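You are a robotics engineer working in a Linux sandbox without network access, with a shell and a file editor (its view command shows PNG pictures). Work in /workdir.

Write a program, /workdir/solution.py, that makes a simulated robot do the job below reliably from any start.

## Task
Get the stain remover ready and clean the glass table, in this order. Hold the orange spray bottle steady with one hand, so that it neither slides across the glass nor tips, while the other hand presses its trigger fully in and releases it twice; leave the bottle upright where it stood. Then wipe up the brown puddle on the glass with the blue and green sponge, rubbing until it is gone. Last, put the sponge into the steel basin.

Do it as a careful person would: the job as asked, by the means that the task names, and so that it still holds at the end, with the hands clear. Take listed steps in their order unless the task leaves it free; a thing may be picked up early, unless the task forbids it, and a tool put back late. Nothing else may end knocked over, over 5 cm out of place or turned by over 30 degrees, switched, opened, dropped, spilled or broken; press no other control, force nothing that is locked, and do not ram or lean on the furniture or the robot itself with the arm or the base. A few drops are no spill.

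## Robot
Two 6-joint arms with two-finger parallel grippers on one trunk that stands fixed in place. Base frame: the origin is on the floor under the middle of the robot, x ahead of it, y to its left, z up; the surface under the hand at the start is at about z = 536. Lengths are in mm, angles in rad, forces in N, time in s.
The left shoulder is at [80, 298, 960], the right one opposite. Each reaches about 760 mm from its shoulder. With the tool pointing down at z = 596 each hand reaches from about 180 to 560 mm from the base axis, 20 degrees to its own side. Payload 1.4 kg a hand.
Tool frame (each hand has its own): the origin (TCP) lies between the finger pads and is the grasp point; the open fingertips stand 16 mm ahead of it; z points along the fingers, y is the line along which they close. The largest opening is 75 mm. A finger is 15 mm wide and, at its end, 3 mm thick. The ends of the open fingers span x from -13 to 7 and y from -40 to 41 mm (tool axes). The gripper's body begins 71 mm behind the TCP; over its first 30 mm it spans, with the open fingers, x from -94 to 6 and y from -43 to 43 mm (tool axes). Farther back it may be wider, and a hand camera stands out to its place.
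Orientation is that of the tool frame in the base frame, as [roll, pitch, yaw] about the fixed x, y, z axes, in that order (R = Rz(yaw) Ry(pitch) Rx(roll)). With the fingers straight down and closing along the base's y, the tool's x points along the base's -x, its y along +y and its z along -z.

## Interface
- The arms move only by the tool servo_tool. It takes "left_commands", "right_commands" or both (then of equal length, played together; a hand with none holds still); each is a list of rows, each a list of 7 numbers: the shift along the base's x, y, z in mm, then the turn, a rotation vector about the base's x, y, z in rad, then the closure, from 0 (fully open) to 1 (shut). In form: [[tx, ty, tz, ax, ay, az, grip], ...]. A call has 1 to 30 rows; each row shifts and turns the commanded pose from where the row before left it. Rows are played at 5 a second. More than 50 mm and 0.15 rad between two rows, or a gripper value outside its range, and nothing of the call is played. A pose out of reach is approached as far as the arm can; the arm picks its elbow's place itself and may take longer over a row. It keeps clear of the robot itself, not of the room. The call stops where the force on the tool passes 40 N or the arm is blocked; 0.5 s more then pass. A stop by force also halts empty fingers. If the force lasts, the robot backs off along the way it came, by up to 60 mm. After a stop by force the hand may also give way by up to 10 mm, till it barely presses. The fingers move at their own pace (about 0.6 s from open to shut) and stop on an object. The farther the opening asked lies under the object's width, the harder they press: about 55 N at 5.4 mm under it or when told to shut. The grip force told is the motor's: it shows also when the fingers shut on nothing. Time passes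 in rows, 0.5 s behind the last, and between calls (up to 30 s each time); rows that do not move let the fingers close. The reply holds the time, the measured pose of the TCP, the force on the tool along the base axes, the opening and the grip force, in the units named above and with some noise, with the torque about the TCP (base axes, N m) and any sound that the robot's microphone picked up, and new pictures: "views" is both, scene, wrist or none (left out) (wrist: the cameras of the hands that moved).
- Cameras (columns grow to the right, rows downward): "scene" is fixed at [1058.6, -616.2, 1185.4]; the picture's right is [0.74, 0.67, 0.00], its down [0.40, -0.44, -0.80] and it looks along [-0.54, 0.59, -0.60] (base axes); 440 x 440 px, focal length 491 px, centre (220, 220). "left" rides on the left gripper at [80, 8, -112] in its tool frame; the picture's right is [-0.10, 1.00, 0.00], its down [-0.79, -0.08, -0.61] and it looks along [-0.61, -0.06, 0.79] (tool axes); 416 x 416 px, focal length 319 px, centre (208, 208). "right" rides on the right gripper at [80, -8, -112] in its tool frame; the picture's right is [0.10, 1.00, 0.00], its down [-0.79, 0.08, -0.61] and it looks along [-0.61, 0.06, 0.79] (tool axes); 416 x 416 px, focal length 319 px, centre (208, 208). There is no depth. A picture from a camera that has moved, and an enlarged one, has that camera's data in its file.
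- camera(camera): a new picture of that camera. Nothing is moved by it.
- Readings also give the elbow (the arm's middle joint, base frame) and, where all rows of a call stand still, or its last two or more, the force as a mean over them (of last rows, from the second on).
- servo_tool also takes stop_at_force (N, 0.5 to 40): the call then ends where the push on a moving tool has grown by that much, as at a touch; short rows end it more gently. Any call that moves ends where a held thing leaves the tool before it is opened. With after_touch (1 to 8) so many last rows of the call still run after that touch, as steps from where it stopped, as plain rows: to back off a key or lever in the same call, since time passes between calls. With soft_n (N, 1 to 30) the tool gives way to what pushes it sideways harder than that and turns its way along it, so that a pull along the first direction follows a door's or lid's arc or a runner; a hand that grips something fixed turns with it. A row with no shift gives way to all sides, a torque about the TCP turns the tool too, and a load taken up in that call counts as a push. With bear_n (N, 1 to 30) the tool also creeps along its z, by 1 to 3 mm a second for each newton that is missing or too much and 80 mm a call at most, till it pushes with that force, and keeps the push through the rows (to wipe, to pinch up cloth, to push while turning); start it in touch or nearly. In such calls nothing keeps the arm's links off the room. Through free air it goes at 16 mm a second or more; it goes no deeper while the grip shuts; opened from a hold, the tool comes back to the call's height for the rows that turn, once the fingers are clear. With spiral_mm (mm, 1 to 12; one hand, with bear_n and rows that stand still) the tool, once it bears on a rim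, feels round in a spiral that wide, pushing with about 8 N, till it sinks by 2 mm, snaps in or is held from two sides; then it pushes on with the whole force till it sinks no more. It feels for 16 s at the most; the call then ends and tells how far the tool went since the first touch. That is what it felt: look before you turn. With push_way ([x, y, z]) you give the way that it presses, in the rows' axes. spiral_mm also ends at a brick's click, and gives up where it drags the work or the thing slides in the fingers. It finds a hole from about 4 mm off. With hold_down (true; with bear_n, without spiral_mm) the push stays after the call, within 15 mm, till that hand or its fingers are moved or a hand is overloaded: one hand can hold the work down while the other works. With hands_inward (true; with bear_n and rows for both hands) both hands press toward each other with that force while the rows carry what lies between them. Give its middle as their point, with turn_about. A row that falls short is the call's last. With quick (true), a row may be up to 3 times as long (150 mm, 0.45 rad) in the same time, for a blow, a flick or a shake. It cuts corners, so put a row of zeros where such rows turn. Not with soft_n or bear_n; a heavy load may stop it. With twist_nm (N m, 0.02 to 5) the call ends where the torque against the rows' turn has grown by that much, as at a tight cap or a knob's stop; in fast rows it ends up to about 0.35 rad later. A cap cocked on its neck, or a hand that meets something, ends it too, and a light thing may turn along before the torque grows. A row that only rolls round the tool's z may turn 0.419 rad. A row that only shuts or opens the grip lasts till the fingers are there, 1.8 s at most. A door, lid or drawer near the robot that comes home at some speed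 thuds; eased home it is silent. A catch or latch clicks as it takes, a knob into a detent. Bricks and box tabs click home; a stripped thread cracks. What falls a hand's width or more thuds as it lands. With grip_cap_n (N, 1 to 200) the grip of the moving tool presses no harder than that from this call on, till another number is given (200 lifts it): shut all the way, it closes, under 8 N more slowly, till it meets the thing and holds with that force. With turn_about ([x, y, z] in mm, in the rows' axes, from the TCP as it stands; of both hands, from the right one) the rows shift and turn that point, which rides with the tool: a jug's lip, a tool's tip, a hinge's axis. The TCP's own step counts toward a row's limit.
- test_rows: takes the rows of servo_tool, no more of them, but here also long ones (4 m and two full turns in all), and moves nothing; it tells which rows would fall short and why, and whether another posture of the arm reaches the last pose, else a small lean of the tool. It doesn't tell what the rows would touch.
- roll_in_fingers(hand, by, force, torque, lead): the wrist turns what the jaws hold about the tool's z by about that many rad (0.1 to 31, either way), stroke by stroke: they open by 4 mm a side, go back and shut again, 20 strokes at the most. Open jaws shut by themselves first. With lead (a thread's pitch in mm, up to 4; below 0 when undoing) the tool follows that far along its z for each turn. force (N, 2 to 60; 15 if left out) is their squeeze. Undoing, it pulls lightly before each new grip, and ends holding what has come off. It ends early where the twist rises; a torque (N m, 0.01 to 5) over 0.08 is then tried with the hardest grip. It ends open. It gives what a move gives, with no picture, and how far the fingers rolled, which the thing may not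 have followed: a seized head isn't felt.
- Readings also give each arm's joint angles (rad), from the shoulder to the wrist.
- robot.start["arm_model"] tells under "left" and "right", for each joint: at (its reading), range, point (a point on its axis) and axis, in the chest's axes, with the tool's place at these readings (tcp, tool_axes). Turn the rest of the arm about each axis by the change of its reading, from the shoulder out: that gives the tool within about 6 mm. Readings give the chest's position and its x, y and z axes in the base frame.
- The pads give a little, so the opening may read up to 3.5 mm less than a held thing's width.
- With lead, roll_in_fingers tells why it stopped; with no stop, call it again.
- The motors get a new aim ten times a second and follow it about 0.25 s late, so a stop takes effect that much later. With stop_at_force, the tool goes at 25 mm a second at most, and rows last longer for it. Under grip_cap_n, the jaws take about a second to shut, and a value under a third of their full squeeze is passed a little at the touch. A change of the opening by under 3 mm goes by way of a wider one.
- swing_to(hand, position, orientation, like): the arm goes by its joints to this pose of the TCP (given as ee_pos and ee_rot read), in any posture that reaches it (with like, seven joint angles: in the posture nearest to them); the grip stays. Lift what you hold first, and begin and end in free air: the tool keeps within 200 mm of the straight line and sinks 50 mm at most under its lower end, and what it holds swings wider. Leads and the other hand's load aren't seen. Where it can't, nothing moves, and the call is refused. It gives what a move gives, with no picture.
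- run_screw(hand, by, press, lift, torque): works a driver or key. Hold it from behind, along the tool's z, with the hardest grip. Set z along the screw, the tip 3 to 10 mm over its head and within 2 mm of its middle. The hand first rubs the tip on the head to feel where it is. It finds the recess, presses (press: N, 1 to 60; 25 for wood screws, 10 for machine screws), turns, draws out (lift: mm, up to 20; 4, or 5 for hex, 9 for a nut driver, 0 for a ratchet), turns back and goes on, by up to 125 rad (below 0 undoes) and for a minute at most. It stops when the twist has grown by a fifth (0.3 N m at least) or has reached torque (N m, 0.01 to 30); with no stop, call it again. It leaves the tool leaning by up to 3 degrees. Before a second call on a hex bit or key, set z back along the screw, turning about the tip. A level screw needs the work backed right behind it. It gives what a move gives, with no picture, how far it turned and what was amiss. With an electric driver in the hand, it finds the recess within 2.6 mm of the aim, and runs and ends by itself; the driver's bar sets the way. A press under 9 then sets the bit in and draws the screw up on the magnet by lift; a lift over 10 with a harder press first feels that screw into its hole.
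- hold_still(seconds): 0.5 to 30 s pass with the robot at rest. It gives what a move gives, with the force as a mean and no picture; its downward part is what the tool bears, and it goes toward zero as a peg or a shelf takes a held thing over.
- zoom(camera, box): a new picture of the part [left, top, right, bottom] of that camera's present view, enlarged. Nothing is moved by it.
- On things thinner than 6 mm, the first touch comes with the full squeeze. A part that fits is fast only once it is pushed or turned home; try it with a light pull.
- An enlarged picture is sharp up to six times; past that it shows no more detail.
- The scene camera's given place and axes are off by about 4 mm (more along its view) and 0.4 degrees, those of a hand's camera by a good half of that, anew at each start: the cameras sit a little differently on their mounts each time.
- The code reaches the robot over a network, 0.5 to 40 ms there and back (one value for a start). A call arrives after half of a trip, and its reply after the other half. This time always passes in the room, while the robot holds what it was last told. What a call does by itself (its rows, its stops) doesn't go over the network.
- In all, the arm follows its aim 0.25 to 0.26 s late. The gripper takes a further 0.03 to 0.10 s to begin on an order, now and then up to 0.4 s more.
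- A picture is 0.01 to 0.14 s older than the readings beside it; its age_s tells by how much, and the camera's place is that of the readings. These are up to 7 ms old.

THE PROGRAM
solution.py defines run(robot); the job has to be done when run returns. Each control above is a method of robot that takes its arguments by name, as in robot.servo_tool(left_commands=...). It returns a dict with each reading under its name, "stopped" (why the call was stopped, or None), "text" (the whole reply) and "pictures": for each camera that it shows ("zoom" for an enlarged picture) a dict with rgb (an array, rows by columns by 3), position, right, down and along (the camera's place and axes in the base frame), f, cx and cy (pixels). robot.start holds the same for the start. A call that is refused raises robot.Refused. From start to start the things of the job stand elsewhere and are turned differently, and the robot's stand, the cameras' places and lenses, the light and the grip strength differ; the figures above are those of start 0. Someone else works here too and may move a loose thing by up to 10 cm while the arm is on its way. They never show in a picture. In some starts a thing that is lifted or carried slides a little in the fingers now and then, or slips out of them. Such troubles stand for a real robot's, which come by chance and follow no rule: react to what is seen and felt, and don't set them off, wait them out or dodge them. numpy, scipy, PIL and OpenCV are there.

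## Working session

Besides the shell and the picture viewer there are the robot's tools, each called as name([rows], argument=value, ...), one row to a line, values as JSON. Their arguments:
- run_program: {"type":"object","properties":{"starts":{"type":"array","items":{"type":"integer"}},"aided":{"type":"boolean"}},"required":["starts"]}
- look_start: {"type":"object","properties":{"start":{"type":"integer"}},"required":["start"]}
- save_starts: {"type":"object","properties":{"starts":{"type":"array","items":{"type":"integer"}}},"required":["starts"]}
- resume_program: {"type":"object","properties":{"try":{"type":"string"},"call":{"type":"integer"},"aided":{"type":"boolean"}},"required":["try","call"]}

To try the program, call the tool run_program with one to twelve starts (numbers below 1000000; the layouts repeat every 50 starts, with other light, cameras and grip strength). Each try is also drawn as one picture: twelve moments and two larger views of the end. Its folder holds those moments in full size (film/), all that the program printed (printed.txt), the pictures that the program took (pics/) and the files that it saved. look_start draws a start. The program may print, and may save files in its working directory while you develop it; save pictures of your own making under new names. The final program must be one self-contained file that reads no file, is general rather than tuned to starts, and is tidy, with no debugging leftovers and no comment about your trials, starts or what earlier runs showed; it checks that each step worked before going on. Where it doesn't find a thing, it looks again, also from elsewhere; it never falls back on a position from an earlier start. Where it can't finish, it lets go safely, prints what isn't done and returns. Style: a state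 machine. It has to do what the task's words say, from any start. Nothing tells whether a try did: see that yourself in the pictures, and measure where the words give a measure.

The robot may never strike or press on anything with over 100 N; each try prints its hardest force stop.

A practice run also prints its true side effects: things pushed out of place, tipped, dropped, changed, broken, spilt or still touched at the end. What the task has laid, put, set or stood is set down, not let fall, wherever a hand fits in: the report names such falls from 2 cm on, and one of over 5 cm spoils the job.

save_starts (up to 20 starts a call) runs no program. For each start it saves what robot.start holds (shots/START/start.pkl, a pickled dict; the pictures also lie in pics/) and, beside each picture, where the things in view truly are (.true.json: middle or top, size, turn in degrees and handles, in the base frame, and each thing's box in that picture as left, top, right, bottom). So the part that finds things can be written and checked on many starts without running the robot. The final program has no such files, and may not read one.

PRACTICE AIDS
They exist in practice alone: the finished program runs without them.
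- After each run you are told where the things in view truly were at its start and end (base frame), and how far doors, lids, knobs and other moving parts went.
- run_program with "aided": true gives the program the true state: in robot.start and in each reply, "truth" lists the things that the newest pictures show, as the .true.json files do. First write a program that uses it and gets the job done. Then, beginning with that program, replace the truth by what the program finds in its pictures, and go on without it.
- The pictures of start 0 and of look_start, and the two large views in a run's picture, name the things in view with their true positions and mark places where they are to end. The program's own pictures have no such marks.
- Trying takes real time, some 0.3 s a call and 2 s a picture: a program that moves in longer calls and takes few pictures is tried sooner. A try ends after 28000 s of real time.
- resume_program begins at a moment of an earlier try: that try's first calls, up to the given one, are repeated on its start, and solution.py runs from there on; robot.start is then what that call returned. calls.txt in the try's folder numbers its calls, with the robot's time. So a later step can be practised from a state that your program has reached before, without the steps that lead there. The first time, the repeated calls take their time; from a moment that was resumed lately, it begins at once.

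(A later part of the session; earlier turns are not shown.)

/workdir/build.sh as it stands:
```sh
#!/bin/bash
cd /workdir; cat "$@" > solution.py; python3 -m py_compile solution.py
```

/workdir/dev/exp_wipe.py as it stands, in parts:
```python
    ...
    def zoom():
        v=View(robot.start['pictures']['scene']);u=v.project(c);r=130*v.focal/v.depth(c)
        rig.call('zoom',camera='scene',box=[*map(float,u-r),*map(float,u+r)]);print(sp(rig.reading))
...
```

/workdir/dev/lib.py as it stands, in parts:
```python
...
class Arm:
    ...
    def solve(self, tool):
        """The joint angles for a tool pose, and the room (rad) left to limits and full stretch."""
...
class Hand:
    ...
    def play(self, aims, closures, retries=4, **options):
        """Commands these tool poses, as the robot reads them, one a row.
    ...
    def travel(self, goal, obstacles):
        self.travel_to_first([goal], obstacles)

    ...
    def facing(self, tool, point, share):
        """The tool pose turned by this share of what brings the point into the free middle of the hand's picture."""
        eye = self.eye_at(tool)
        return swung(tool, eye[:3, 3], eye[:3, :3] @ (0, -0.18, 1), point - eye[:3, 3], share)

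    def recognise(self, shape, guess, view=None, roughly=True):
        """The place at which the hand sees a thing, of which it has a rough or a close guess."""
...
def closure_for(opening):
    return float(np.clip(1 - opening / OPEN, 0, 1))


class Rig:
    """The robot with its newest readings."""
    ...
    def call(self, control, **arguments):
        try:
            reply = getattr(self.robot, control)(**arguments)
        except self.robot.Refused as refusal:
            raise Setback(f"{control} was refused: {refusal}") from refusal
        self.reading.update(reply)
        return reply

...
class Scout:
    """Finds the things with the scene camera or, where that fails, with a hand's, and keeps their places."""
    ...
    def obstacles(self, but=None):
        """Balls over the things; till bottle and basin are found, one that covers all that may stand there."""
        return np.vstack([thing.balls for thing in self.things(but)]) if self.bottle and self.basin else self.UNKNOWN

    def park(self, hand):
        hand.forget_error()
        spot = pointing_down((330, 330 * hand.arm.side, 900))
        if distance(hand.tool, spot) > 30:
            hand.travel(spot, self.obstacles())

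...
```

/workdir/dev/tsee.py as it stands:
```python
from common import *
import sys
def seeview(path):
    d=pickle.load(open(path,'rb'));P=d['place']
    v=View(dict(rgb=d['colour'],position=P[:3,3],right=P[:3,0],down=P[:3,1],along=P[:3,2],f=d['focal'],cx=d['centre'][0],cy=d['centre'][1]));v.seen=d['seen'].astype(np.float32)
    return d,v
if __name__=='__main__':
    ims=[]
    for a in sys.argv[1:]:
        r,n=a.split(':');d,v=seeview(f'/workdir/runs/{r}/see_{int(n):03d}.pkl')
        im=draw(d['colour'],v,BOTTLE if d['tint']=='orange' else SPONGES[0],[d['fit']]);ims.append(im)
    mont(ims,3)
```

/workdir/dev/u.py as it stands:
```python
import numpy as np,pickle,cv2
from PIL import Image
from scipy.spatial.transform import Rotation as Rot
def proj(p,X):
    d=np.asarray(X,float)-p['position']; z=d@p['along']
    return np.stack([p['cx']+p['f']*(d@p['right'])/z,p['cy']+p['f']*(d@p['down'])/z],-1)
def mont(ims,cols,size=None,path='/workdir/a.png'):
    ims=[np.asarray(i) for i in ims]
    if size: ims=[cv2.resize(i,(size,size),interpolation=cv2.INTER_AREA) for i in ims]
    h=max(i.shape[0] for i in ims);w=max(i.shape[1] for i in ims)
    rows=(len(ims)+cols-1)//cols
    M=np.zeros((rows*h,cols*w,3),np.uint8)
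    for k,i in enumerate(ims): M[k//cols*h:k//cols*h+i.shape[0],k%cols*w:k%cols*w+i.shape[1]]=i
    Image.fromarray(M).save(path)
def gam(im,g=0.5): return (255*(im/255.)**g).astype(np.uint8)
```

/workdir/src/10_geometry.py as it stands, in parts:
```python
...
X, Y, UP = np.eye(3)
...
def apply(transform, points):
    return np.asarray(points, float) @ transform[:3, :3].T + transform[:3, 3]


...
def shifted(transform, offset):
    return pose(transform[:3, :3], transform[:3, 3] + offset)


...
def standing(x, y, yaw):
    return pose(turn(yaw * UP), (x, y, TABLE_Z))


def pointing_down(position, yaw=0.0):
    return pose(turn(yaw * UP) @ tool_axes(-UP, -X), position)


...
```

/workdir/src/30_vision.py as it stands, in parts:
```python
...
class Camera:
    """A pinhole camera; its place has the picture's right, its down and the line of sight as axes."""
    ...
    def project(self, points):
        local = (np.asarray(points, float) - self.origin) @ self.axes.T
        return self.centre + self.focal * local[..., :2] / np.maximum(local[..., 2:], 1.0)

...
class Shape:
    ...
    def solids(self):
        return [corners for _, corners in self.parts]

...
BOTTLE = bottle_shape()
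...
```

View /workdir/a.png

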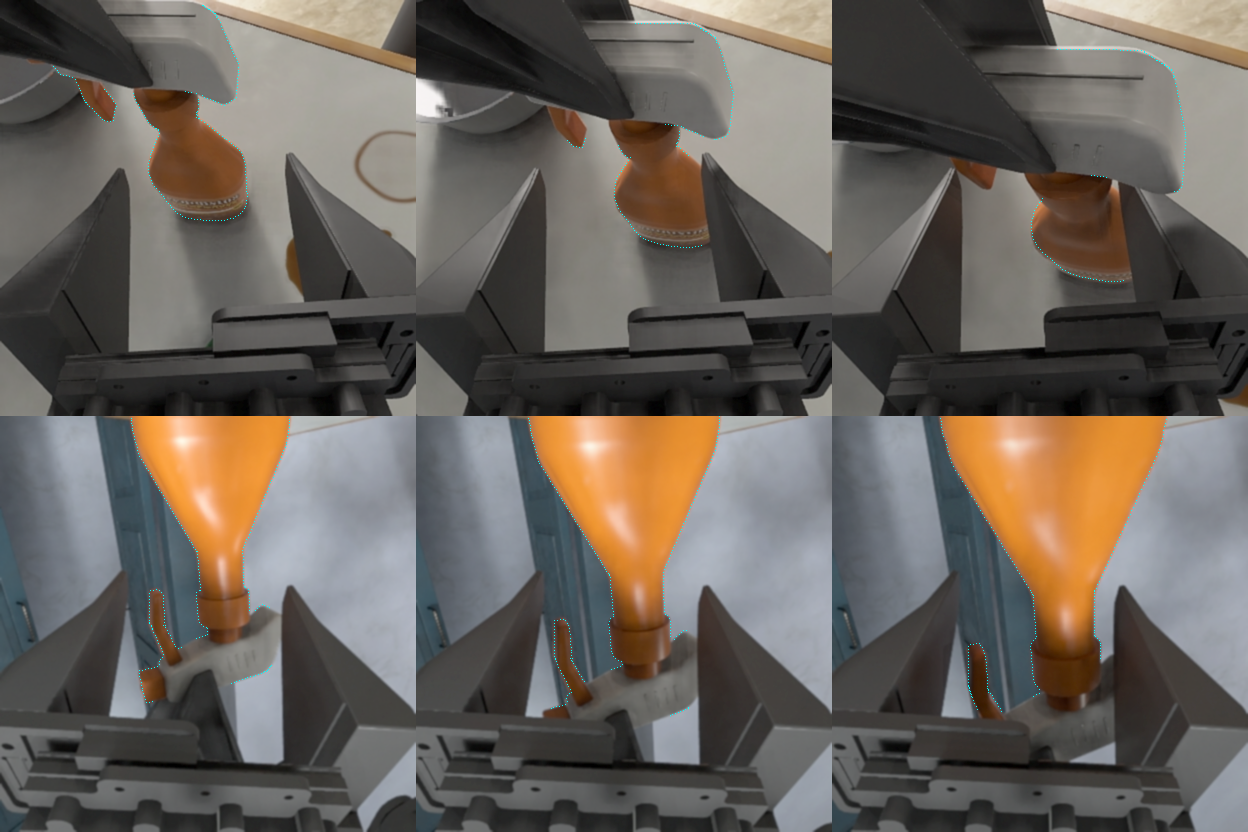

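```bash
cd /workdir; grep -n "" runs/019_start1/calls.txt | sed -n '1,3p;58,68p;138,148p' | cut -c1-150; cat > dev/exp_close.py <<'E'


def run(robot):
    import pickle
    out=[]
    for w in (64,61,58,55,52,49,46,40,30):
        r=robot.servo_tool(right_commands=[[0,0,0,0,0,0,closure_for(w)]]*4,grip_cap_n=45 if w>30 else 200)
        p=robot.camera(camera='right');T={t['name']:t for t in p['truth']}
        print(w,r['right_opening'],r['right_grip_force'],r['right_contact_force'],r['left_contact_force'],T.get('small spray bottle trigger',{}).get('now'),T.get('small spray bottle',{}).get('centre'),r['stopped'])
    p=robot.camera(camera='left')
    c=Camera(robot.camera(camera='scene')['pictures']['scene']);m=c.project(np.array([447,-28,715.]))
    robot.zoom(camera='scene',box=[m[0]-40,m[1]-40,m[0]+40,m[1]+40])
E
./build.sh src/[0-6]* dev/exp_close.py
```

```text
1:1 2.4 s servo_tool
2:2 4.5 s servo_tool
3:3 4.5 s camera
58:58 71.8 s servo_tool
59:59 72.5 s servo_tool
60:60 72.5 s camera
61:61 73.9 s servo_tool
62:62 76.1 s servo_tool
63:63 76.1 s camera
64:64 78.0 s servo_tool
65:65 78.0 s camera
66:66 80.2 s servo_tool
67:67 81.1 s servo_tool
68:68 81.1 s camera
138:138 182.4 s servo_tool
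139:139 183.2 s servo_tool
140:140 183.9 s servo_tool
141:141 183.9 s camera
142:142 185.4 s servo_tool
143:143 187.4 s servo_tool
144:144 187.4 s camera
145:145 189.3 s servo_tool
146:146 189.4 s camera
147:147 190.5 s servo_tool
148:148 192.2 s servo_tool
```

resume_program(try="019_start1", call=142, aided=true)

```text
start 1: the program ran to its end; ended at 197 s after 21 calls; force stops 0; side effects: spray is still touched; spray trigger is still touched; sponge was laid on the spill, not wiped over it; picture: runs/020_start1/film.png
truly, at the start (base frame, mm): small spray bottle middle [434.0, -18.0, 648.0], turned 135.0 degrees; small spray bottle trigger middle [456.0, -40.0, 716.0], turned to -0.0 degrees (shut 0.0, open 20.0); sponge middle [524.0, 149.0, 552.0]; steel basin middle [487.0, -317.0, 575.0], turned -162.0 degrees
truly, at the end (base frame, mm): small spray bottle middle [447.0, -27.0, 649.0], turned 135.0 degrees; small spray bottle trigger middle [467.0, -47.0, 716.0], turned to 4.5 degrees (shut 0.0, open 20.0); sponge middle [524.0, 149.0, 552.0]; steel basin middle [487.0, -317.0, 575.0], turned -162.0 degrees
truly, parts that move: small spray bottle trigger turns from 0 (shut) to 20 (open) degrees: -0 at the start, -0 to 20 on the way, 4.5 at the end
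64 63.9 0.1 [-0.2, -0.6, -1.5] [0.1, 0.3, 0.2] -0.0 [446.0, -26.0, 648.0] None
61 61.0 0.6 [-0.7, -1.3, -2.2] [0.1, -0.3, 0.6] -0.0 [447.0, -26.0, 648.0] None
58 58.9 10.6 [-1.9, -0.4, -1.3] [-0.2, -0.9, -0.1] 2.7 [447.0, -26.0, 648.0] None
55 59.0 26.3 [-0.3, -1.0, -0.7] [0.7, -0.3, 1.0] 2.9 [447.0, -26.0, 649.0] None
52 58.7 43.3 [-0.9, -0.9, 0.5] [0.0, 1.0, 0.1] 3.1 [447.0, -26.0, 649.0] None
49 58.2 42.9 [-0.3, -1.2, 0.1] [0.3, 0.3, -0.4] 3.2 [447.0, -26.0, 649.0] None
46 58.1 42.0 [-1.2, -1.0, 0.0] [0.6, 0.4, 0.3] 3.5 [447.0, -26.0, 649.0] None
40 57.9 41.4 [-0.4, -1.0, 0.2] [0.7, 0.0, 0.5] 3.7 [447.0, -26.0, 649.0] None
30 57.9 53.5 [-0.5, -0.7, -0.4] [0.8, 0.0, 1.1] 4.5 [447.0, -27.0, 649.0] None
```

```bash
cd /workdir; ls runs | tail -2; ls runs/020*/pics
```

```text
019_start5
020_start1
164_right.json
164_right.png
166_right.json
166_right.png
168_right.json
168_right.png
170_right.json
170_right.png
173_right.json
173_right.png
175_right.json
175_right.png
177_right.json
177_right.png
179_right.json
179_right.png
181_right.json
181_right.png
182_left.json
182_left.png
183_scene.json
183_scene.png
184_zoom.json
184_zoom.png
```

```bash
cd /workdir/dev; python3 - <<'E'
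from u import *
fs=['164_right','181_right','182_left','184_zoom']
mont([gam(np.array(Image.open(f'/workdir/runs/020_start1/pics/{f}.png').convert('RGB')),.55) for f in fs],2,600)
E
```

```text
(no output)
```

View /workdir/a.png

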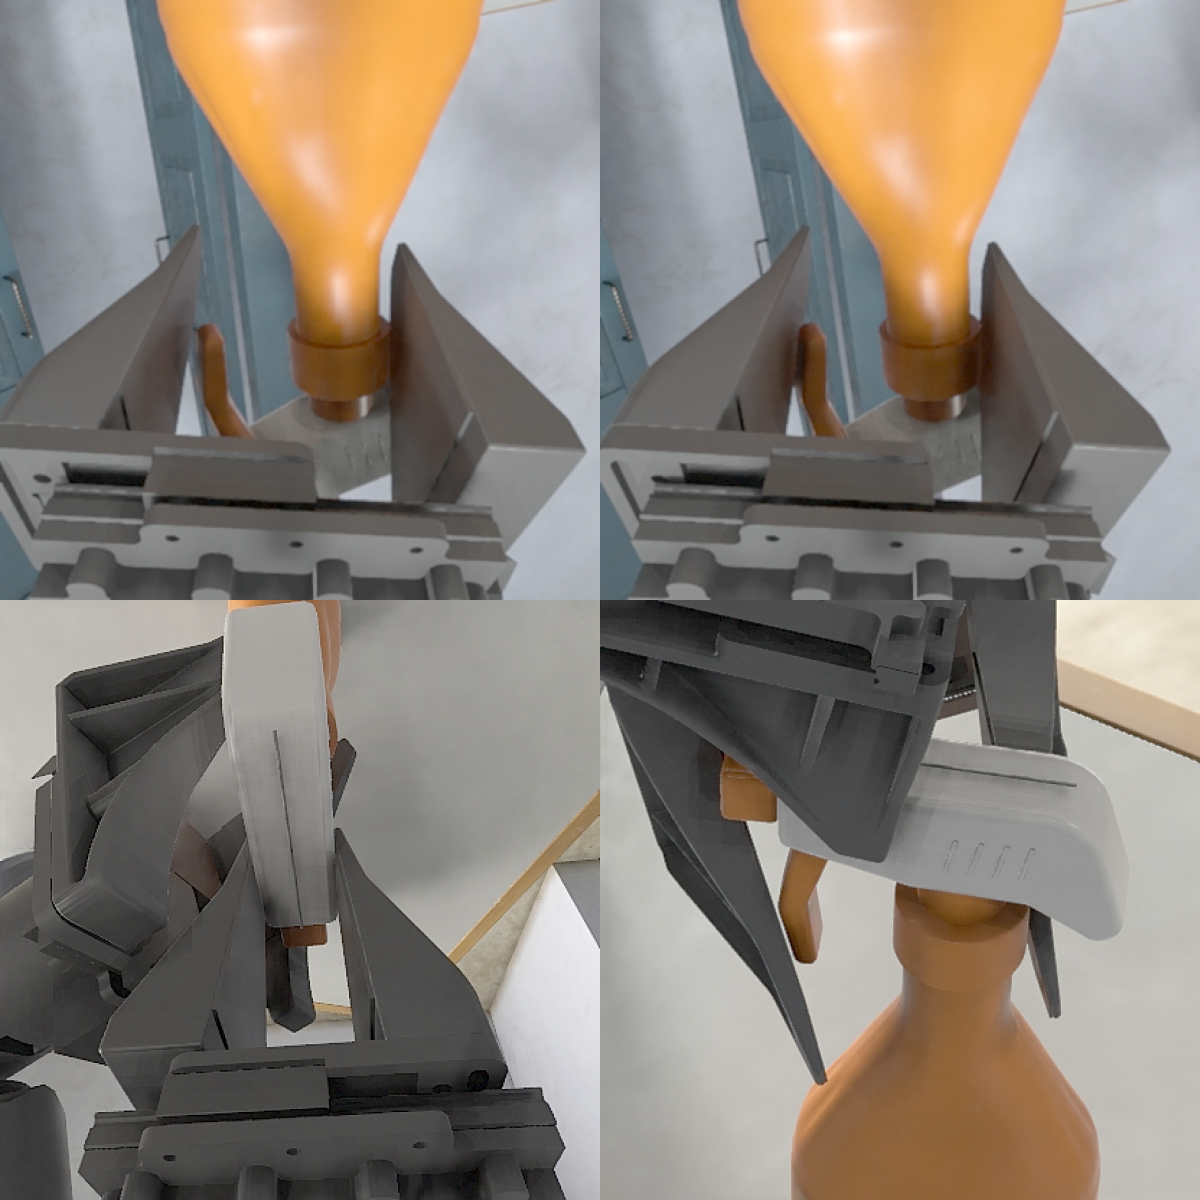

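```bash
cd /workdir/dev; cat > tpinch.py <<'E'
from tsee import *
import re,glob
np.set_printoptions(precision=0)
def rims(op):
    pts=np.array([(x,np.interp(z,(-40,-20,16),th),z) for z in range(16,-41,-2) for x in np.linspace(7,-5-0.83*(16-z),8) for th in((3,2,0),)])
    return [pts*(1,s,1)+s*op/2*Y for s in(-1,1)]
def sd(solid,P):
    e=ConvexHull(solid).equations;return (P@e[:,:3].T+e[:,3]).max(1)
for run in sys.argv[1:]:
    txt=open(f'/workdir/runs/{run}/printed.txt').read()
    for m in re.finditer(r'\[(\d+)\] see [^\n]*\n    B[^\n]*\n[^\n]*pump\n(?:   ![^\n]*\n)?     trigger ([^\n]*)\n',txt):
        d,v=seeview(f'/workdir/runs/{run}/see_{int(m[1]):03d}.pkl');rel=np.linalg.inv(d['fit'])@d['tool'];t=m[2].split();op=float(t[0])
        z,x,y=rel[:3,2],rel[:3,0],rel[:3,1];y=y*np.sign(y[0]);side=np.sign(z[1])
        R=sorted([apply(rel,r) for r in rims(op)],key=lambda P:P[:,0].mean())
        # shift so that the rear finger touches the neck
        row=f"{run[4:]}:{m[1]} {d['hand'][0]} cam{np.sign(x[2]):+.0f} slope{np.degrees(-np.arcsin(z[2])):3.0f} swing{np.degrees(np.arctan2(y[1]*side,y[0])):4.0f} roll{np.degrees(np.arcsin(y[2])):4.0f} op {op} pred {t[3]} trig {t[4]}"
        sh=min(sd(BOTTLE.solids[k],R[0]).min() for k in(1,2));R[0]=R[0]+y*sh;R[1]=R[1]+y*sh
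        for nm,P in zip(('rear','front'),R):
            tip=P[:8];row+=f" |{nm} tip{tip[tip[:,2].argmin()]*(1,side,1)} "+' '.join(f"{n}{sd(s,P).min():.0f}" for n,s in(('body',BOTTLE.solids[0][BOTTLE.solids[0][:,2]>80]),('noz',BOTTLE.solids[4]),('head',BOTTLE.solids[-2]),('tail',BOTTLE.solids[-1])))
        print(row)
E
python3 tpinch.py 019_start{1,2,3,4,5,11}
```

```text
start1:60 l cam+1 slope 32 swing -15 roll   9 op 45.3 pred 50.0 trig 20.0 |rear tip[-11.  11. 145.] body6 noz55 head12 tail8 |front tip[ 33.  -0. 152.] body23 noz21 head18 tail44
start1:141 r cam-1 slope 16 swing  19 roll  -9 op 58.0 pred 49.5 trig 3.5 |rear tip[-23.   4. 137.] body8 noz47 head6 tail10 |front tip[ 31.  23. 127.] body19 noz8 head12 tail58
start1:214 r cam-1 slope 16 swing  19 roll  -9 op 55.6 pred 49.5 trig 6.5 |rear tip[-23.   3. 135.] body7 noz46 head8 tail12 |front tip[ 29.  21. 126.] body16 noz10 head12 tail57
start1:310 r cam-1 slope 24 swing  32 roll  -9 op 55.3 pred 48.6 trig 0.9 |rear tip[-19.  -8. 135.] body6 noz37 head8 tail14 |front tip[ 27.  20. 126.] body15 noz5 head9 tail55
start1:366 r cam-1 slope 16 swing  19 roll  -9 op 56.8 pred 49.5 trig 4.5 |rear tip[-23.   3. 135.] body7 noz46 head8 tail12 |front tip[ 30.  21. 125.] body17 noz10 head12 tail58
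start1:432 r cam-1 slope 16 swing  29 roll   0 op 64.8 pred 50.9 trig -0.0 |rear tip[-20.   6. 129.] body1 noz45 head9 tail12 |front tip[ 36.  38. 129.] body32 noz5 head11 tail61
start1:540 r cam-1 slope 16 swing  26 roll -10 op 54.3 pred 50.4 trig 6.0 |rear tip[-24.   1. 134.] body7 noz43 head8 tail13 |front tip[ 25.  24. 124.] body14 noz11 head11 tail55
start1:599 r cam-1 slope 24 swing  25 roll  -9 op 56.9 pred 50.1 trig 2.7 |rear tip[-19.  -6. 134.] body5 noz42 head7 tail13 |front tip[ 32.  17. 125.] body16 noz6 head11 tail58
start1:660 r cam-1 slope 16 swing  36 roll  -0 op 62.1 pred 49.2 trig -0.0 |rear tip[-17.  -3. 131.] body1 noz36 head14 tail18 |front tip[ 33.  34. 131.] body29 noz3 head11 tail58
start1:723 r cam-1 slope 24 swing  25 roll  -9 op 61.0 pred 50.1 trig -0.0 |rear tip[-20.  -5. 137.] body7 noz42 head6 tail12 |front tip[ 35.  20. 128.] body21 noz4 head13 tail60
start2:148 l cam-1 slope  0 swing -13 roll  10 op 48.7 pred 54.5 trig 20.0 |rear tip[-10.  14. 140.] body4 noz55 head11 tail7 |front tip[ 37.   4. 149.] body26 noz19 head17 tail46
start2:256 r cam-1 slope 16 swing  -3 roll  10 op 53.7 pred 54.2 trig 20.0 |rear tip[-13.   1. 137.] body1 noz59 head9 tail8 |front tip[ 40.  -2. 147.] body28 noz14 head12 tail53
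start3:51 l cam+1 slope 24 swing   1 roll   0 op 47.7 pred 52.4 trig 20.0 |rear tip[-15.  13. 147.] body5 noz59 head17 tail16 |front tip[ 33.  14. 148.] body21 noz25 head25 tail50
start4:66 l cam-1 slope  8 swing  15 roll   0 op 52.2 pred 52.8 trig 20.0 |rear tip[-17.   3. 147.] body10 noz50 head9 tail10 |front tip[ 33.  17. 147.] body26 noz9 head7 tail51
start5:131 l cam-1 slope  8 swing  15 roll  -0 op 52.0 pred 52.8 trig 20.0 |rear tip[-17.   2. 146.] body9 noz50 head10 tail11 |front tip[ 33.  16. 145.] body25 noz10 head8 tail51
start11:69 l cam+1 slope 16 swing  17 roll   9 op 55.4 pred 53.6 trig 20.0 |rear tip[-18.   9. 159.] body11 noz48 head12 tail11 |front tip[ 34.  26. 168.] body37 noz12 head10 tail52
start11:143 r cam-1 slope  8 swing  -6 roll  -0 op 46.2 pred 49.8 trig 20.0 |rear tip[-12.  11. 134.] body-0 noz56 head11 tail11 |front tip[ 34.   6. 134.] body18 noz21 head21 tail50
```

```bash
cd /workdir/dev; cat > tpinch2.py <<'E'
from tsee import *
import re,glob
np.set_printoptions(precision=0)
def rims(op,k,inner=True):
    pts=np.array([(x,np.interp(z,(-60,-40,-20,16),th),z) for z in np.arange(16,-59,-1.) for x in np.linspace(7,max(-94,-5-k*(16-z)),40) for th in(((4,3,2,0),) if inner else ((0,0,0,0),))])
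    return [pts*(1,s,1)+s*op/2*Y for s in(-1,1)]
def sd(solid,P):
    e=ConvexHull(solid).equations;return (P@e[:,:3].T+e[:,3]).max(1)
for run in sys.argv[1:]:
    txt=open(f'/workdir/runs/{run}/printed.txt').read()
    for m in re.finditer(r'\[(\d+)\] see [^\n]*\n    B[^\n]*\n[^\n]*pump\n(?:   ![^\n]*\n)?     trigger ([^\n]*)\n',txt):
        d,v=seeview(f'/workdir/runs/{run}/see_{int(m[1]):03d}.pkl');rel=np.linalg.inv(d['fit'])@d['tool'];t=m[2].split();op=float(t[0])
        y=rel[:3,1];y=y*np.sign(y[0]);row=f"{run[4:]}:{m[1]} op {op} trig {t[4]}"
        for k in(0.83,1.0,1.2):
            R=sorted([apply(rel,r) for r in rims(op+1,k)],key=lambda P:P[:,0].mean())
            sh=min(sd(BOTTLE.solids[j],R[0]).min() for j in(1,2));R=[r+y*sh for r in R]
            row+=f" |k{k} "+' '.join(f"{n}{sd(s,P).min():3.0f}" for n,s,P in(('noz',BOTTLE.solids[4],R[1]),('head',BOTTLE.solids[-2],R[1]),('rhead',BOTTLE.solids[-2],R[0]),('tail',BOTTLE.solids[-1],R[0])))
        P=R[1][sd(BOTTLE.solids[4],R[1]).argmin()]
        print(row,apply(np.linalg.inv(rel),P-y*sh))
E
python3 tpinch2.py 019_start{1,2,3,4,5,11}
```

```text
start1:60 op 45.3 trig 20.0 |k0.83 noz 21 head 18 rhead 12 tail  8 |k1.0 noz 21 head 18 rhead 12 tail  8 |k1.2 noz 21 head 18 rhead 12 tail  8 [  7. -25. -26.]
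start1:141 op 58.0 trig 3.5 |k0.83 noz  4 head 12 rhead  6 tail 10 |k1.0 noz  0 head 10 rhead  2 tail  7 |k1.2 noz -2 head  8 rhead -2 tail  6 [-65. -32. -34.]
start1:214 op 55.6 trig 6.5 |k0.83 noz  5 head 12 rhead  8 tail 12 |k1.0 noz  0 head  9 rhead  4 tail  9 |k1.2 noz -3 head  7 rhead -0 tail  6 [-67. -31. -36.]
start1:310 op 55.3 trig 0.9 |k0.83 noz  0 head 10 rhead  8 tail 14 |k1.0 noz -1 head  7 rhead  4 tail 11 |k1.2 noz -2 head  6 rhead  0 tail  8 [-58. -31. -44.]
start1:366 op 56.8 trig 4.5 |k0.83 noz  5 head 13 rhead  8 tail 12 |k1.0 noz  0 head 10 rhead  4 tail  9 |k1.2 noz -2 head  8 rhead -1 tail  7 [-66. -32. -35.]
start1:432 op 64.8 trig -0.0 |k0.83 noz  2 head 12 rhead  9 tail 12 |k1.0 noz -0 head 10 rhead  4 tail  8 |k1.2 noz -0 head 10 rhead -0 tail  5 [-57. -36. -41.]
start1:540 op 54.3 trig 6.0 |k0.83 noz  3 head 12 rhead  8 tail 13 |k1.0 noz -1 head  8 rhead  4 tail 10 |k1.2 noz -4 head  5 rhead  0 tail  7 [-69. -31. -39.]
start1:599 op 56.9 trig 2.7 |k0.83 noz  2 head 12 rhead  7 tail 13 |k1.0 noz -1 head  9 rhead  3 tail 10 |k1.2 noz -3 head  6 rhead -1 tail  7 [-63. -32. -39.]
start1:660 op 62.1 trig -0.0 |k0.83 noz  2 head 11 rhead 14 tail 18 |k1.0 noz -0 head  9 rhead 10 tail 15 |k1.2 noz -0 head  8 rhead  7 tail 11 [-58. -35. -40.]
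start1:723 op 61.0 trig -0.0 |k0.83 noz  4 head 14 rhead  6 tail 11 |k1.0 noz  0 head 11 rhead  2 tail  8 |k1.2 noz -0 head  9 rhead -2 tail  7 [-58. -34. -36.]
start2:148 op 48.7 trig 20.0 |k0.83 noz 19 head 16 rhead 11 tail  7 |k1.0 noz 17 head 13 rhead  8 tail  3 |k1.2 noz 17 head 10 rhead  6 tail  0 [-34.  26.  -8.]
start2:256 op 53.7 trig 20.0 |k0.83 noz 14 head 12 rhead  9 tail  8 |k1.0 noz 11 head  9 rhead  7 tail  4 |k1.2 noz 11 head  5 rhead  5 tail  1 [-36. -29. -11.]
start3:51 op 47.7 trig 20.0 |k0.83 noz 25 head 25 rhead 17 tail 16 |k1.0 noz 25 head 25 rhead 17 tail 16 |k1.2 noz 25 head 25 rhead 17 tail 16 [  7. -27. -40.]
start4:66 op 52.2 trig 20.0 |k0.83 noz  8 head  6 rhead  9 tail 10 |k1.0 noz  5 head  2 rhead  6 tail  8 |k1.2 noz  1 head -1 rhead  3 tail  6 [-47. -29. -19.]
start5:131 op 52.0 trig 20.0 |k0.83 noz  9 head  8 rhead 10 tail 11 |k1.0 noz  6 head  3 rhead  7 tail  9 |k1.2 noz  2 head -0 rhead  4 tail  7 [-47.  28. -19.]
start11:69 op 55.4 trig 20.0 |k0.83 noz 12 head 10 rhead 12 tail 11 |k1.0 noz 12 head 10 rhead 12 tail 11 |k1.2 noz 12 head 10 rhead 12 tail 11 [  7.  31. -35.]
start11:143 op 46.2 trig 20.0 |k0.83 noz 21 head 20 rhead 11 tail 11 |k1.0 noz 17 head 16 rhead  7 tail  7 |k1.2 noz 14 head 12 rhead  2 tail  3 [-47.  26. -19.]
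```

```bash
cd /workdir; f(){ grep -vE "fit |rim " runs/019_start$1/printed.txt | sed -E 's/ sh\[.*//; s/.*(B\[.*)/   \1/' | cut -c1-130; }; f 2 | sed -n '3,42p'; echo; f 5 | sed -n '3,24p'; echo; f 5 | grep -B9 "stays 9"; echo; f 11 | grep -B9 -m1 "stays 16"
```

```text
[8] t=4 hold
     [10] see right orange [0.82, 0.82] c0.88 d[-1.4  4.1  6.4] r[ 2.8 -1.8 -0.5] rel[-130.    -3.   206.1]
     [12] see right orange [0.94, 0.93] c0.92 d[-0.3 -0.9  5.8] r[ 1.1  0.9 -0. ] rel[-60.    0.2 226.9]
     [15] see right orange [0.93] c0.94 d[ 0.  -0.2 -0.9] r[-0.1 -0.1 -0.1] rel[-45.3   0.7 231.8]
     [18] see right orange [0.94] c0.92 d[ 1.8 -0.5  0.1] r[ 0.  -0.3 -0.5] rel[-11.7   0.2 211. ]
     [24] see right orange [0.92] c0.92 d[ 0.6 -0.3  1.4] r[ 0.1 -0.2 -0.2] rel[ -9.8  -1.7 208. ]
     [30] see right orange [0.95] c0.93 d[-2.2  2.9 -1.5] r[ 0.  -0.4  0.2] rel[ -8.4  -1.5 213.6]
   B[602.0, 59.0, 648.0] 176.0 0
Setback while taking hold of the bottle: the right hand stays 4 mm off its grasp
[33] t=48 survey
   B[602.0, 59.0, 648.0] 176.0 0
[39] t=48 hold
     [41] see right orange [0.85, 0.84] c0.89 d[-4.7  4.1  6.9] r[ 3.2 -1.8  0.3] rel[-120.1   -3.4  157.6]
     [43] see right orange [0.92, 0.91] c0.88 d[-1.6 -1.4  4.2] r[ 1.1  2.1 -0. ] rel[-67.5   0.7 212.7]
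     [49] see right orange [0.93] c0.90 d[ 0.8 -2.6  0.1] r[-0.2  0.3 -0.1] rel[-50.4   0.8 216.3]
     [55] see right orange [0.94] c0.89 d[0.5 2.5 2.4] r[-0.3 -0.4 -0.3] rel[-11.9  -2.9 205.1]
     [60] see right orange [0.93] c0.89 d[-0.2  0.5 -0. ] r[ 0.1 -0.3  0.1] rel[-10.2  -0.4 209.4]
   B[602.0, 59.0, 648.0] 176.0 0 holder right 23.9 23.6
[62] t=76 reach_trigger
     [64] see left orange [0.87, 0.87] c0.79 d[ 1.1 -2.   5.4] r[-0.9 -2.9 -0.1] rel[-19.5 119.9 212.7]
     [66] see left orange [0.85, 0.8] c0.78 d[-3.2 -1.5  3. ] r[ 0.5  0.4 -1.6] rel[  4.1  55.8 179.6]
     [70] see left orange [0.81] c0.79 d[ 1.1 -0.3 -0.2] r[0.1 0.1 0.6] rel[  5.8  41.4 179.6]
     [76] see left orange [0.8] c0.78 d[0.8 1.  0.3] r[-0.1 -0.1  0.2] rel[ 11.1  25.7 173.5]
     [79] see left orange [0.84] c0.79 d[-0.4  0.2 -1.2] r[-0.3  0.   0.1] rel[ 15.6   6.5 164.3]
     [85] see left orange [0.84] c0.78 d[0.4 0.2 0.4] r[-0.1 -0.2  0.1] rel[ 17.3   7.3 166.3]
     [91] see left orange [0.84] c0.79 d[-1.4 -3.1  0.4] r[ 0.1  0.  -0.3] rel[ 13.5   8.  159.1]
   B[603.0, 59.0, 648.0] 176.0 0
Setback while reaching for the trigger: the left hand stays 5 mm off its grasp
[97] t=120 survey
   B[603.0, 59.0, 648.0] 176.0 0
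[103] t=120 hold
     [105] see right orange [0.81, 0.82] c0.89 d[-2.3  5.2  6.2] r[ 2.7 -1.3 -0.6] rel[-93.6  -3.5 201.8]
     [107] see right orange [0.91, 0.9] c0.93 d[-0.4 -0.8  3.9] r[0.9 0.4 0.2] rel[-23.5   2.1 235.6]
     [113] see right orange [0.95] c0.93 d[0.1 0.8 0.2] r[-0.  -0.  -0.1] rel[-10.   -1.5 233.8]
     [119] see right orange [0.91] c0.90 d[ 3.2 -3.2  0.5] r[-0.2  0.  -0.2] rel[ 22.8   3.7 215.8]
     [125] see right orange [0.96] c0.92 d[ 0.8 -0.1  0.4] r[ 0.  -0.4  0. ] rel[ 24.4  -2.5 212.1]
     [131] see right orange [0.95] c0.90 d[-0.5 -0.3 -1.6] r[-0.  -0.4 -0.1] rel[ 27.5  -1.1 215.6]
   B[602.0, 58.0, 649.0] 175.0 0 holder right 23.7 23.8
[133] t=153 reach_trigger
     [135] see left orange [0.75, 0.76] c0.66 d[-4.8 -8.9  7.7] r[-1.3 -2.9 -0.8] rel[-12.2 124.5 106.8]

[8] t=4 hold
     [10] see left orange [0.83, 0.84] c0.87 d[ -2.2 -24.7  11.6] r[-4.  -1.1  0.6] rel[121.  -14.4 285.9]
     [12] see left orange [0.95, 0.95] c0.94 d[-0.1 -3.1  6.6] r[-0.2 -0.4 -0.8] rel[ 49.7  -1.8 253.7]
     [14] see left orange [0.94] c0.93 d[-0.6  0.8 -1. ] r[0.2 0.1 0.1] rel[ 38.8  -0.1 251.1]
     [20] see left orange [0.95] c0.94 d[0.5 1.3 1. ] r[-0.1  0.2  0.2] rel[ 19.4   2.1 214. ]
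     [26] see left orange [0.96] c0.94 d[ 0.  -0.3  1.6] r[-0.  -0.1  0.1] rel[ 15.7   0.  218.4]
     [32] see left orange [0.95] c0.94 d[-1.  -0.2 -1.6] r[ 0.1  0.1 -0.1] rel[ 18.8  -0.4 215.4]
   B[508.0, -33.0, 648.0] -51.0 0 holder left 23.8 25.6
[34] t=64 reach_trigger
     [36] see right orange [0.88, 0.88] c0.79 d[-10.6   1.6  17.2] r[ 0.8 -2.7  0.2] rel[ 37.8 110.8 127.2]
     [38] see right orange [0.92, 0.92] c0.85 d[-2.8 -4.2  1.2] r[ 0.5  0.6 -2.7] rel[ 31.   45.4 153.6]
     [44] see right orange [0.93] c0.86 d[-1.4  2.3  0.9] r[ 0.1 -0.1  0.3] rel[ 23.1  36.4 151.5]
     [50] see right orange [0.92] c0.84 d[ 0.6 -0.2  0.2] r[-0.1 -0.1  0.5] rel[ 21.4  16.4 150.3]
     [56] see right orange [0.93] c0.87 d[ 2.3 -1.3  1.2] r[-0.2 -0.3  0.7] rel[ 12.9   1.3 138.6]
     [62] see right orange [0.93] c0.87 d[ 0.1 -1.1 -0.3] r[-0.2  0.1  0.5] rel[ 13.    0.5 138.9]
     [68] see right orange [0.93] c0.86 d[ 1.3 -2.5  0.7] r[-0.3 -0.3  0.4] rel[ 14.1   0.2 138.7]
   B[509.0, -35.0, 649.0] -51.0 0
Setback while reaching for the trigger: the right hand stays 4 mm off its grasp
[75] t=112 survey
   B[503.0, -40.0, 648.0] -51.0 0
[81] t=112 hold
     [83] see right orange [0.85, 0.85] c0.83 d[3.7 2.1 3.9] r[-0.5 -2.8  1.4] rel[-65.6  -5.4 298.3]

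[149] t=223 find_puddle
    stains 6808 [414.4 164.3 536. ]
[151] t=223 pick
     [153] see left blue-green [0.98, 0.98] c0.95 d[ -0.2 -14.2   3.9] r[-1.1 -0.7  0.8] rel[ 50.8 -10.8 132.7]
     [155] see left blue-green [0.98, 0.98] c0.97 d[-2.  -0.6 -0.3] r[ 0.  -0.4  0.1] rel[11.7 -4.2 71.3]
     [161] see left blue-green [0.99] c0.97 d[-0.2  0.9 -0.1] r[-0.2 -0.2  0. ] rel[12.   3.  53.3]
     [167] see left blue-green [0.99] c0.97 d[-0.2  2.  -0.7] r[-0.3 -0.3  0.1] rel[ 2.8 -0.5 22.9]
     [170] see left blue-green [0.98] c0.97 d[ 0.3 -1.7  1.4] r[-0.2 -0.1 -0.2] rel[ 6.1 -1.  20.8]
     [176] see left blue-green [0.98] c0.96 d[-1.8 -0.6 -1.4] r[-0.2 -0.   0.2] rel[ 8.7  4.9 15. ]
Setback while picking up the sponge: the left hand stays 9 mm off its grasp

     [173] see right orange [0.9, 0.9] c0.81 d[ 3.4  7.1 24.1] r[ 2.2 -4.1  4.1] rel[ 93.4 199.1 292.3]
    stains 7864 [372.4 132.3 536. ]
[174] t=236 pick
     [176] see left blue-green [0.97, 0.97] c0.94 d[  6.7 -11.1   4.4] r[ 0.5  0.4 -3. ] rel[ 26.9 -16.5 170.4]
     [178] see left blue-green [0.98, 0.98] c0.96 d[-0.7 -0.6 -1.1] r[ 0.3  0.1 -0. ] rel[ 1.4 -5.3 96.6]
     [184] see left blue-green [0.98] c0.96 d[-1.1  1.1  0.2] r[0.1 0.  0.2] rel[ 8.1  0.9 72.8]
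     [190] see left blue-green [0.98] c0.96 d[-0.8  1.2  0.3] r[ 0.3 -0.   0.1] rel[ 9.3  1.8 35.9]
     [196] see left blue-green [0.98] c0.97 d[-2.7 -0.2 -0.1] r[-0.   0.2  3.1] rel[ 9.6 -0.6 36.1]
     [202] see left blue-green [0.98] c0.96 d[-2.9  0.5 -0.2] r[0.  0.1 3.3] rel[ 9.1  0.5 36.5]
Setback while picking up the sponge: the left hand stays 16 mm off its grasp
```

```bash
cd /workdir; cat > dev/exp_joint.py <<'E'


import pickle
def run(robot):
    rig=Rig(robot);sc=Scout(rig)
    T={t['name']:t for t in robot.start['truth']}
    b=T['small spray bottle'];B=standing(*b['centre'][:2],np.radians(b['yaw']+180));B=shifted(B,-8.3*B[:3,0])
    out=[]
    for h in rig.hands: sc.park(h)
    h=rig.left
    tool=h.facing(pointing_down(B[:3,3]+[-70,90,310],-0.6),B[:3,3]+110*UP,1)
    h.travel(tool,sc.obstacles());seen=h.recognise(BOTTLE,B)
    base=h.arm.solve(h.command)[0]
    amp=np.array([1,2.0,1.4,1.4,1.4,1.4])/1000
    seq=[0,12,-12,-10,-8,-6,-4,-2,0,2,4,6,8,10,12,10,8,6,4,2,0,-2,-4,-6,-8,-10,-12,0,12,0,-12,'w',0,'w',12,'w']
    for k,s in enumerate(seq):
        if s=='w': rig.call('hold_still',seconds=1.0)
        else: aim=base+s*amp;h.play([h.arm.tool(aim)],[0])
        rec=dict(s=s,aim=aim,q=h.q,rep=h.reported,F=rig.reading['left_contact_force'],M=rig.reading['left_ft_torque'])
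        if k%2==0 and k<28: seen=h.recognise(BOTTLE,seen,roughly=False);rec['seen']=seen
        out.append(rec)
    pickle.dump(out,open('joint.pkl','wb'))
E
./build.sh src/[0-6]* dev/exp_joint.py
```

```text
(no output)
```

run_program(starts=[5,2], aided=true)

```text
start 5: the program ran to its end; ended at 41 s after 54 calls; force stops 0; side effects: sponge was laid on the spill, not wiped over it; picture: runs/021_start5/film.png
truly, at the start (base frame, mm): small spray bottle middle [508.0, -33.0, 648.0], turned -51.0 degrees; small spray bottle trigger middle [489.0, -9.0, 716.0], turned to -0.0 degrees (shut 0.0, open 20.0); sponge middle [537.0, 186.0, 552.0]; steel basin middle [678.0, -243.0, 575.0], turned 69.0 degrees
truly, at the end (base frame, mm): small spray bottle middle [508.0, -33.0, 648.0], turned -51.0 degrees; small spray bottle trigger middle [489.0, -9.0, 716.0], turned to -0.0 degrees (shut 0.0, open 20.0); sponge middle [537.0, 186.0, 552.0]; steel basin middle [678.0, -243.0, 575.0], turned 69.0 degrees
truly, parts that move: small spray bottle trigger turns from 0 (shut) to 20 (open) degrees: -0 at the start, -0 to -0 on the way, -0 at the end

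start 2: the program ran to its end; ended at 42 s after 54 calls; force stops 0; side effects: sponge was laid on the spill, not wiped over it; picture: runs/021_start2/film.png
truly, at the start (base frame, mm): small spray bottle middle [602.0, 59.0, 648.0], turned 176.0 degrees; small spray bottle trigger middle [633.0, 57.0, 716.0], turned to -0.0 degrees (shut 0.0, open 20.0); sponge middle [578.0, 272.0, 552.0]; steel basin middle [570.0, -215.0, 575.0], turned 32.0 degrees
truly, at the end (base frame, mm): small spray bottle middle [602.0, 59.0, 648.0], turned 176.0 degrees; small spray bottle trigger middle [633.0, 57.0, 716.0], turned to -0.0 degrees (shut 0.0, open 20.0); sponge middle [578.0, 272.0, 552.0]; steel basin middle [570.0, -215.0, 575.0], turned 32.0 degrees
truly, parts that move: small spray bottle trigger turns from 0 (shut) to 20 (open) degrees: -0 at the start, -0 to -0 on the way, -0 at the end
```

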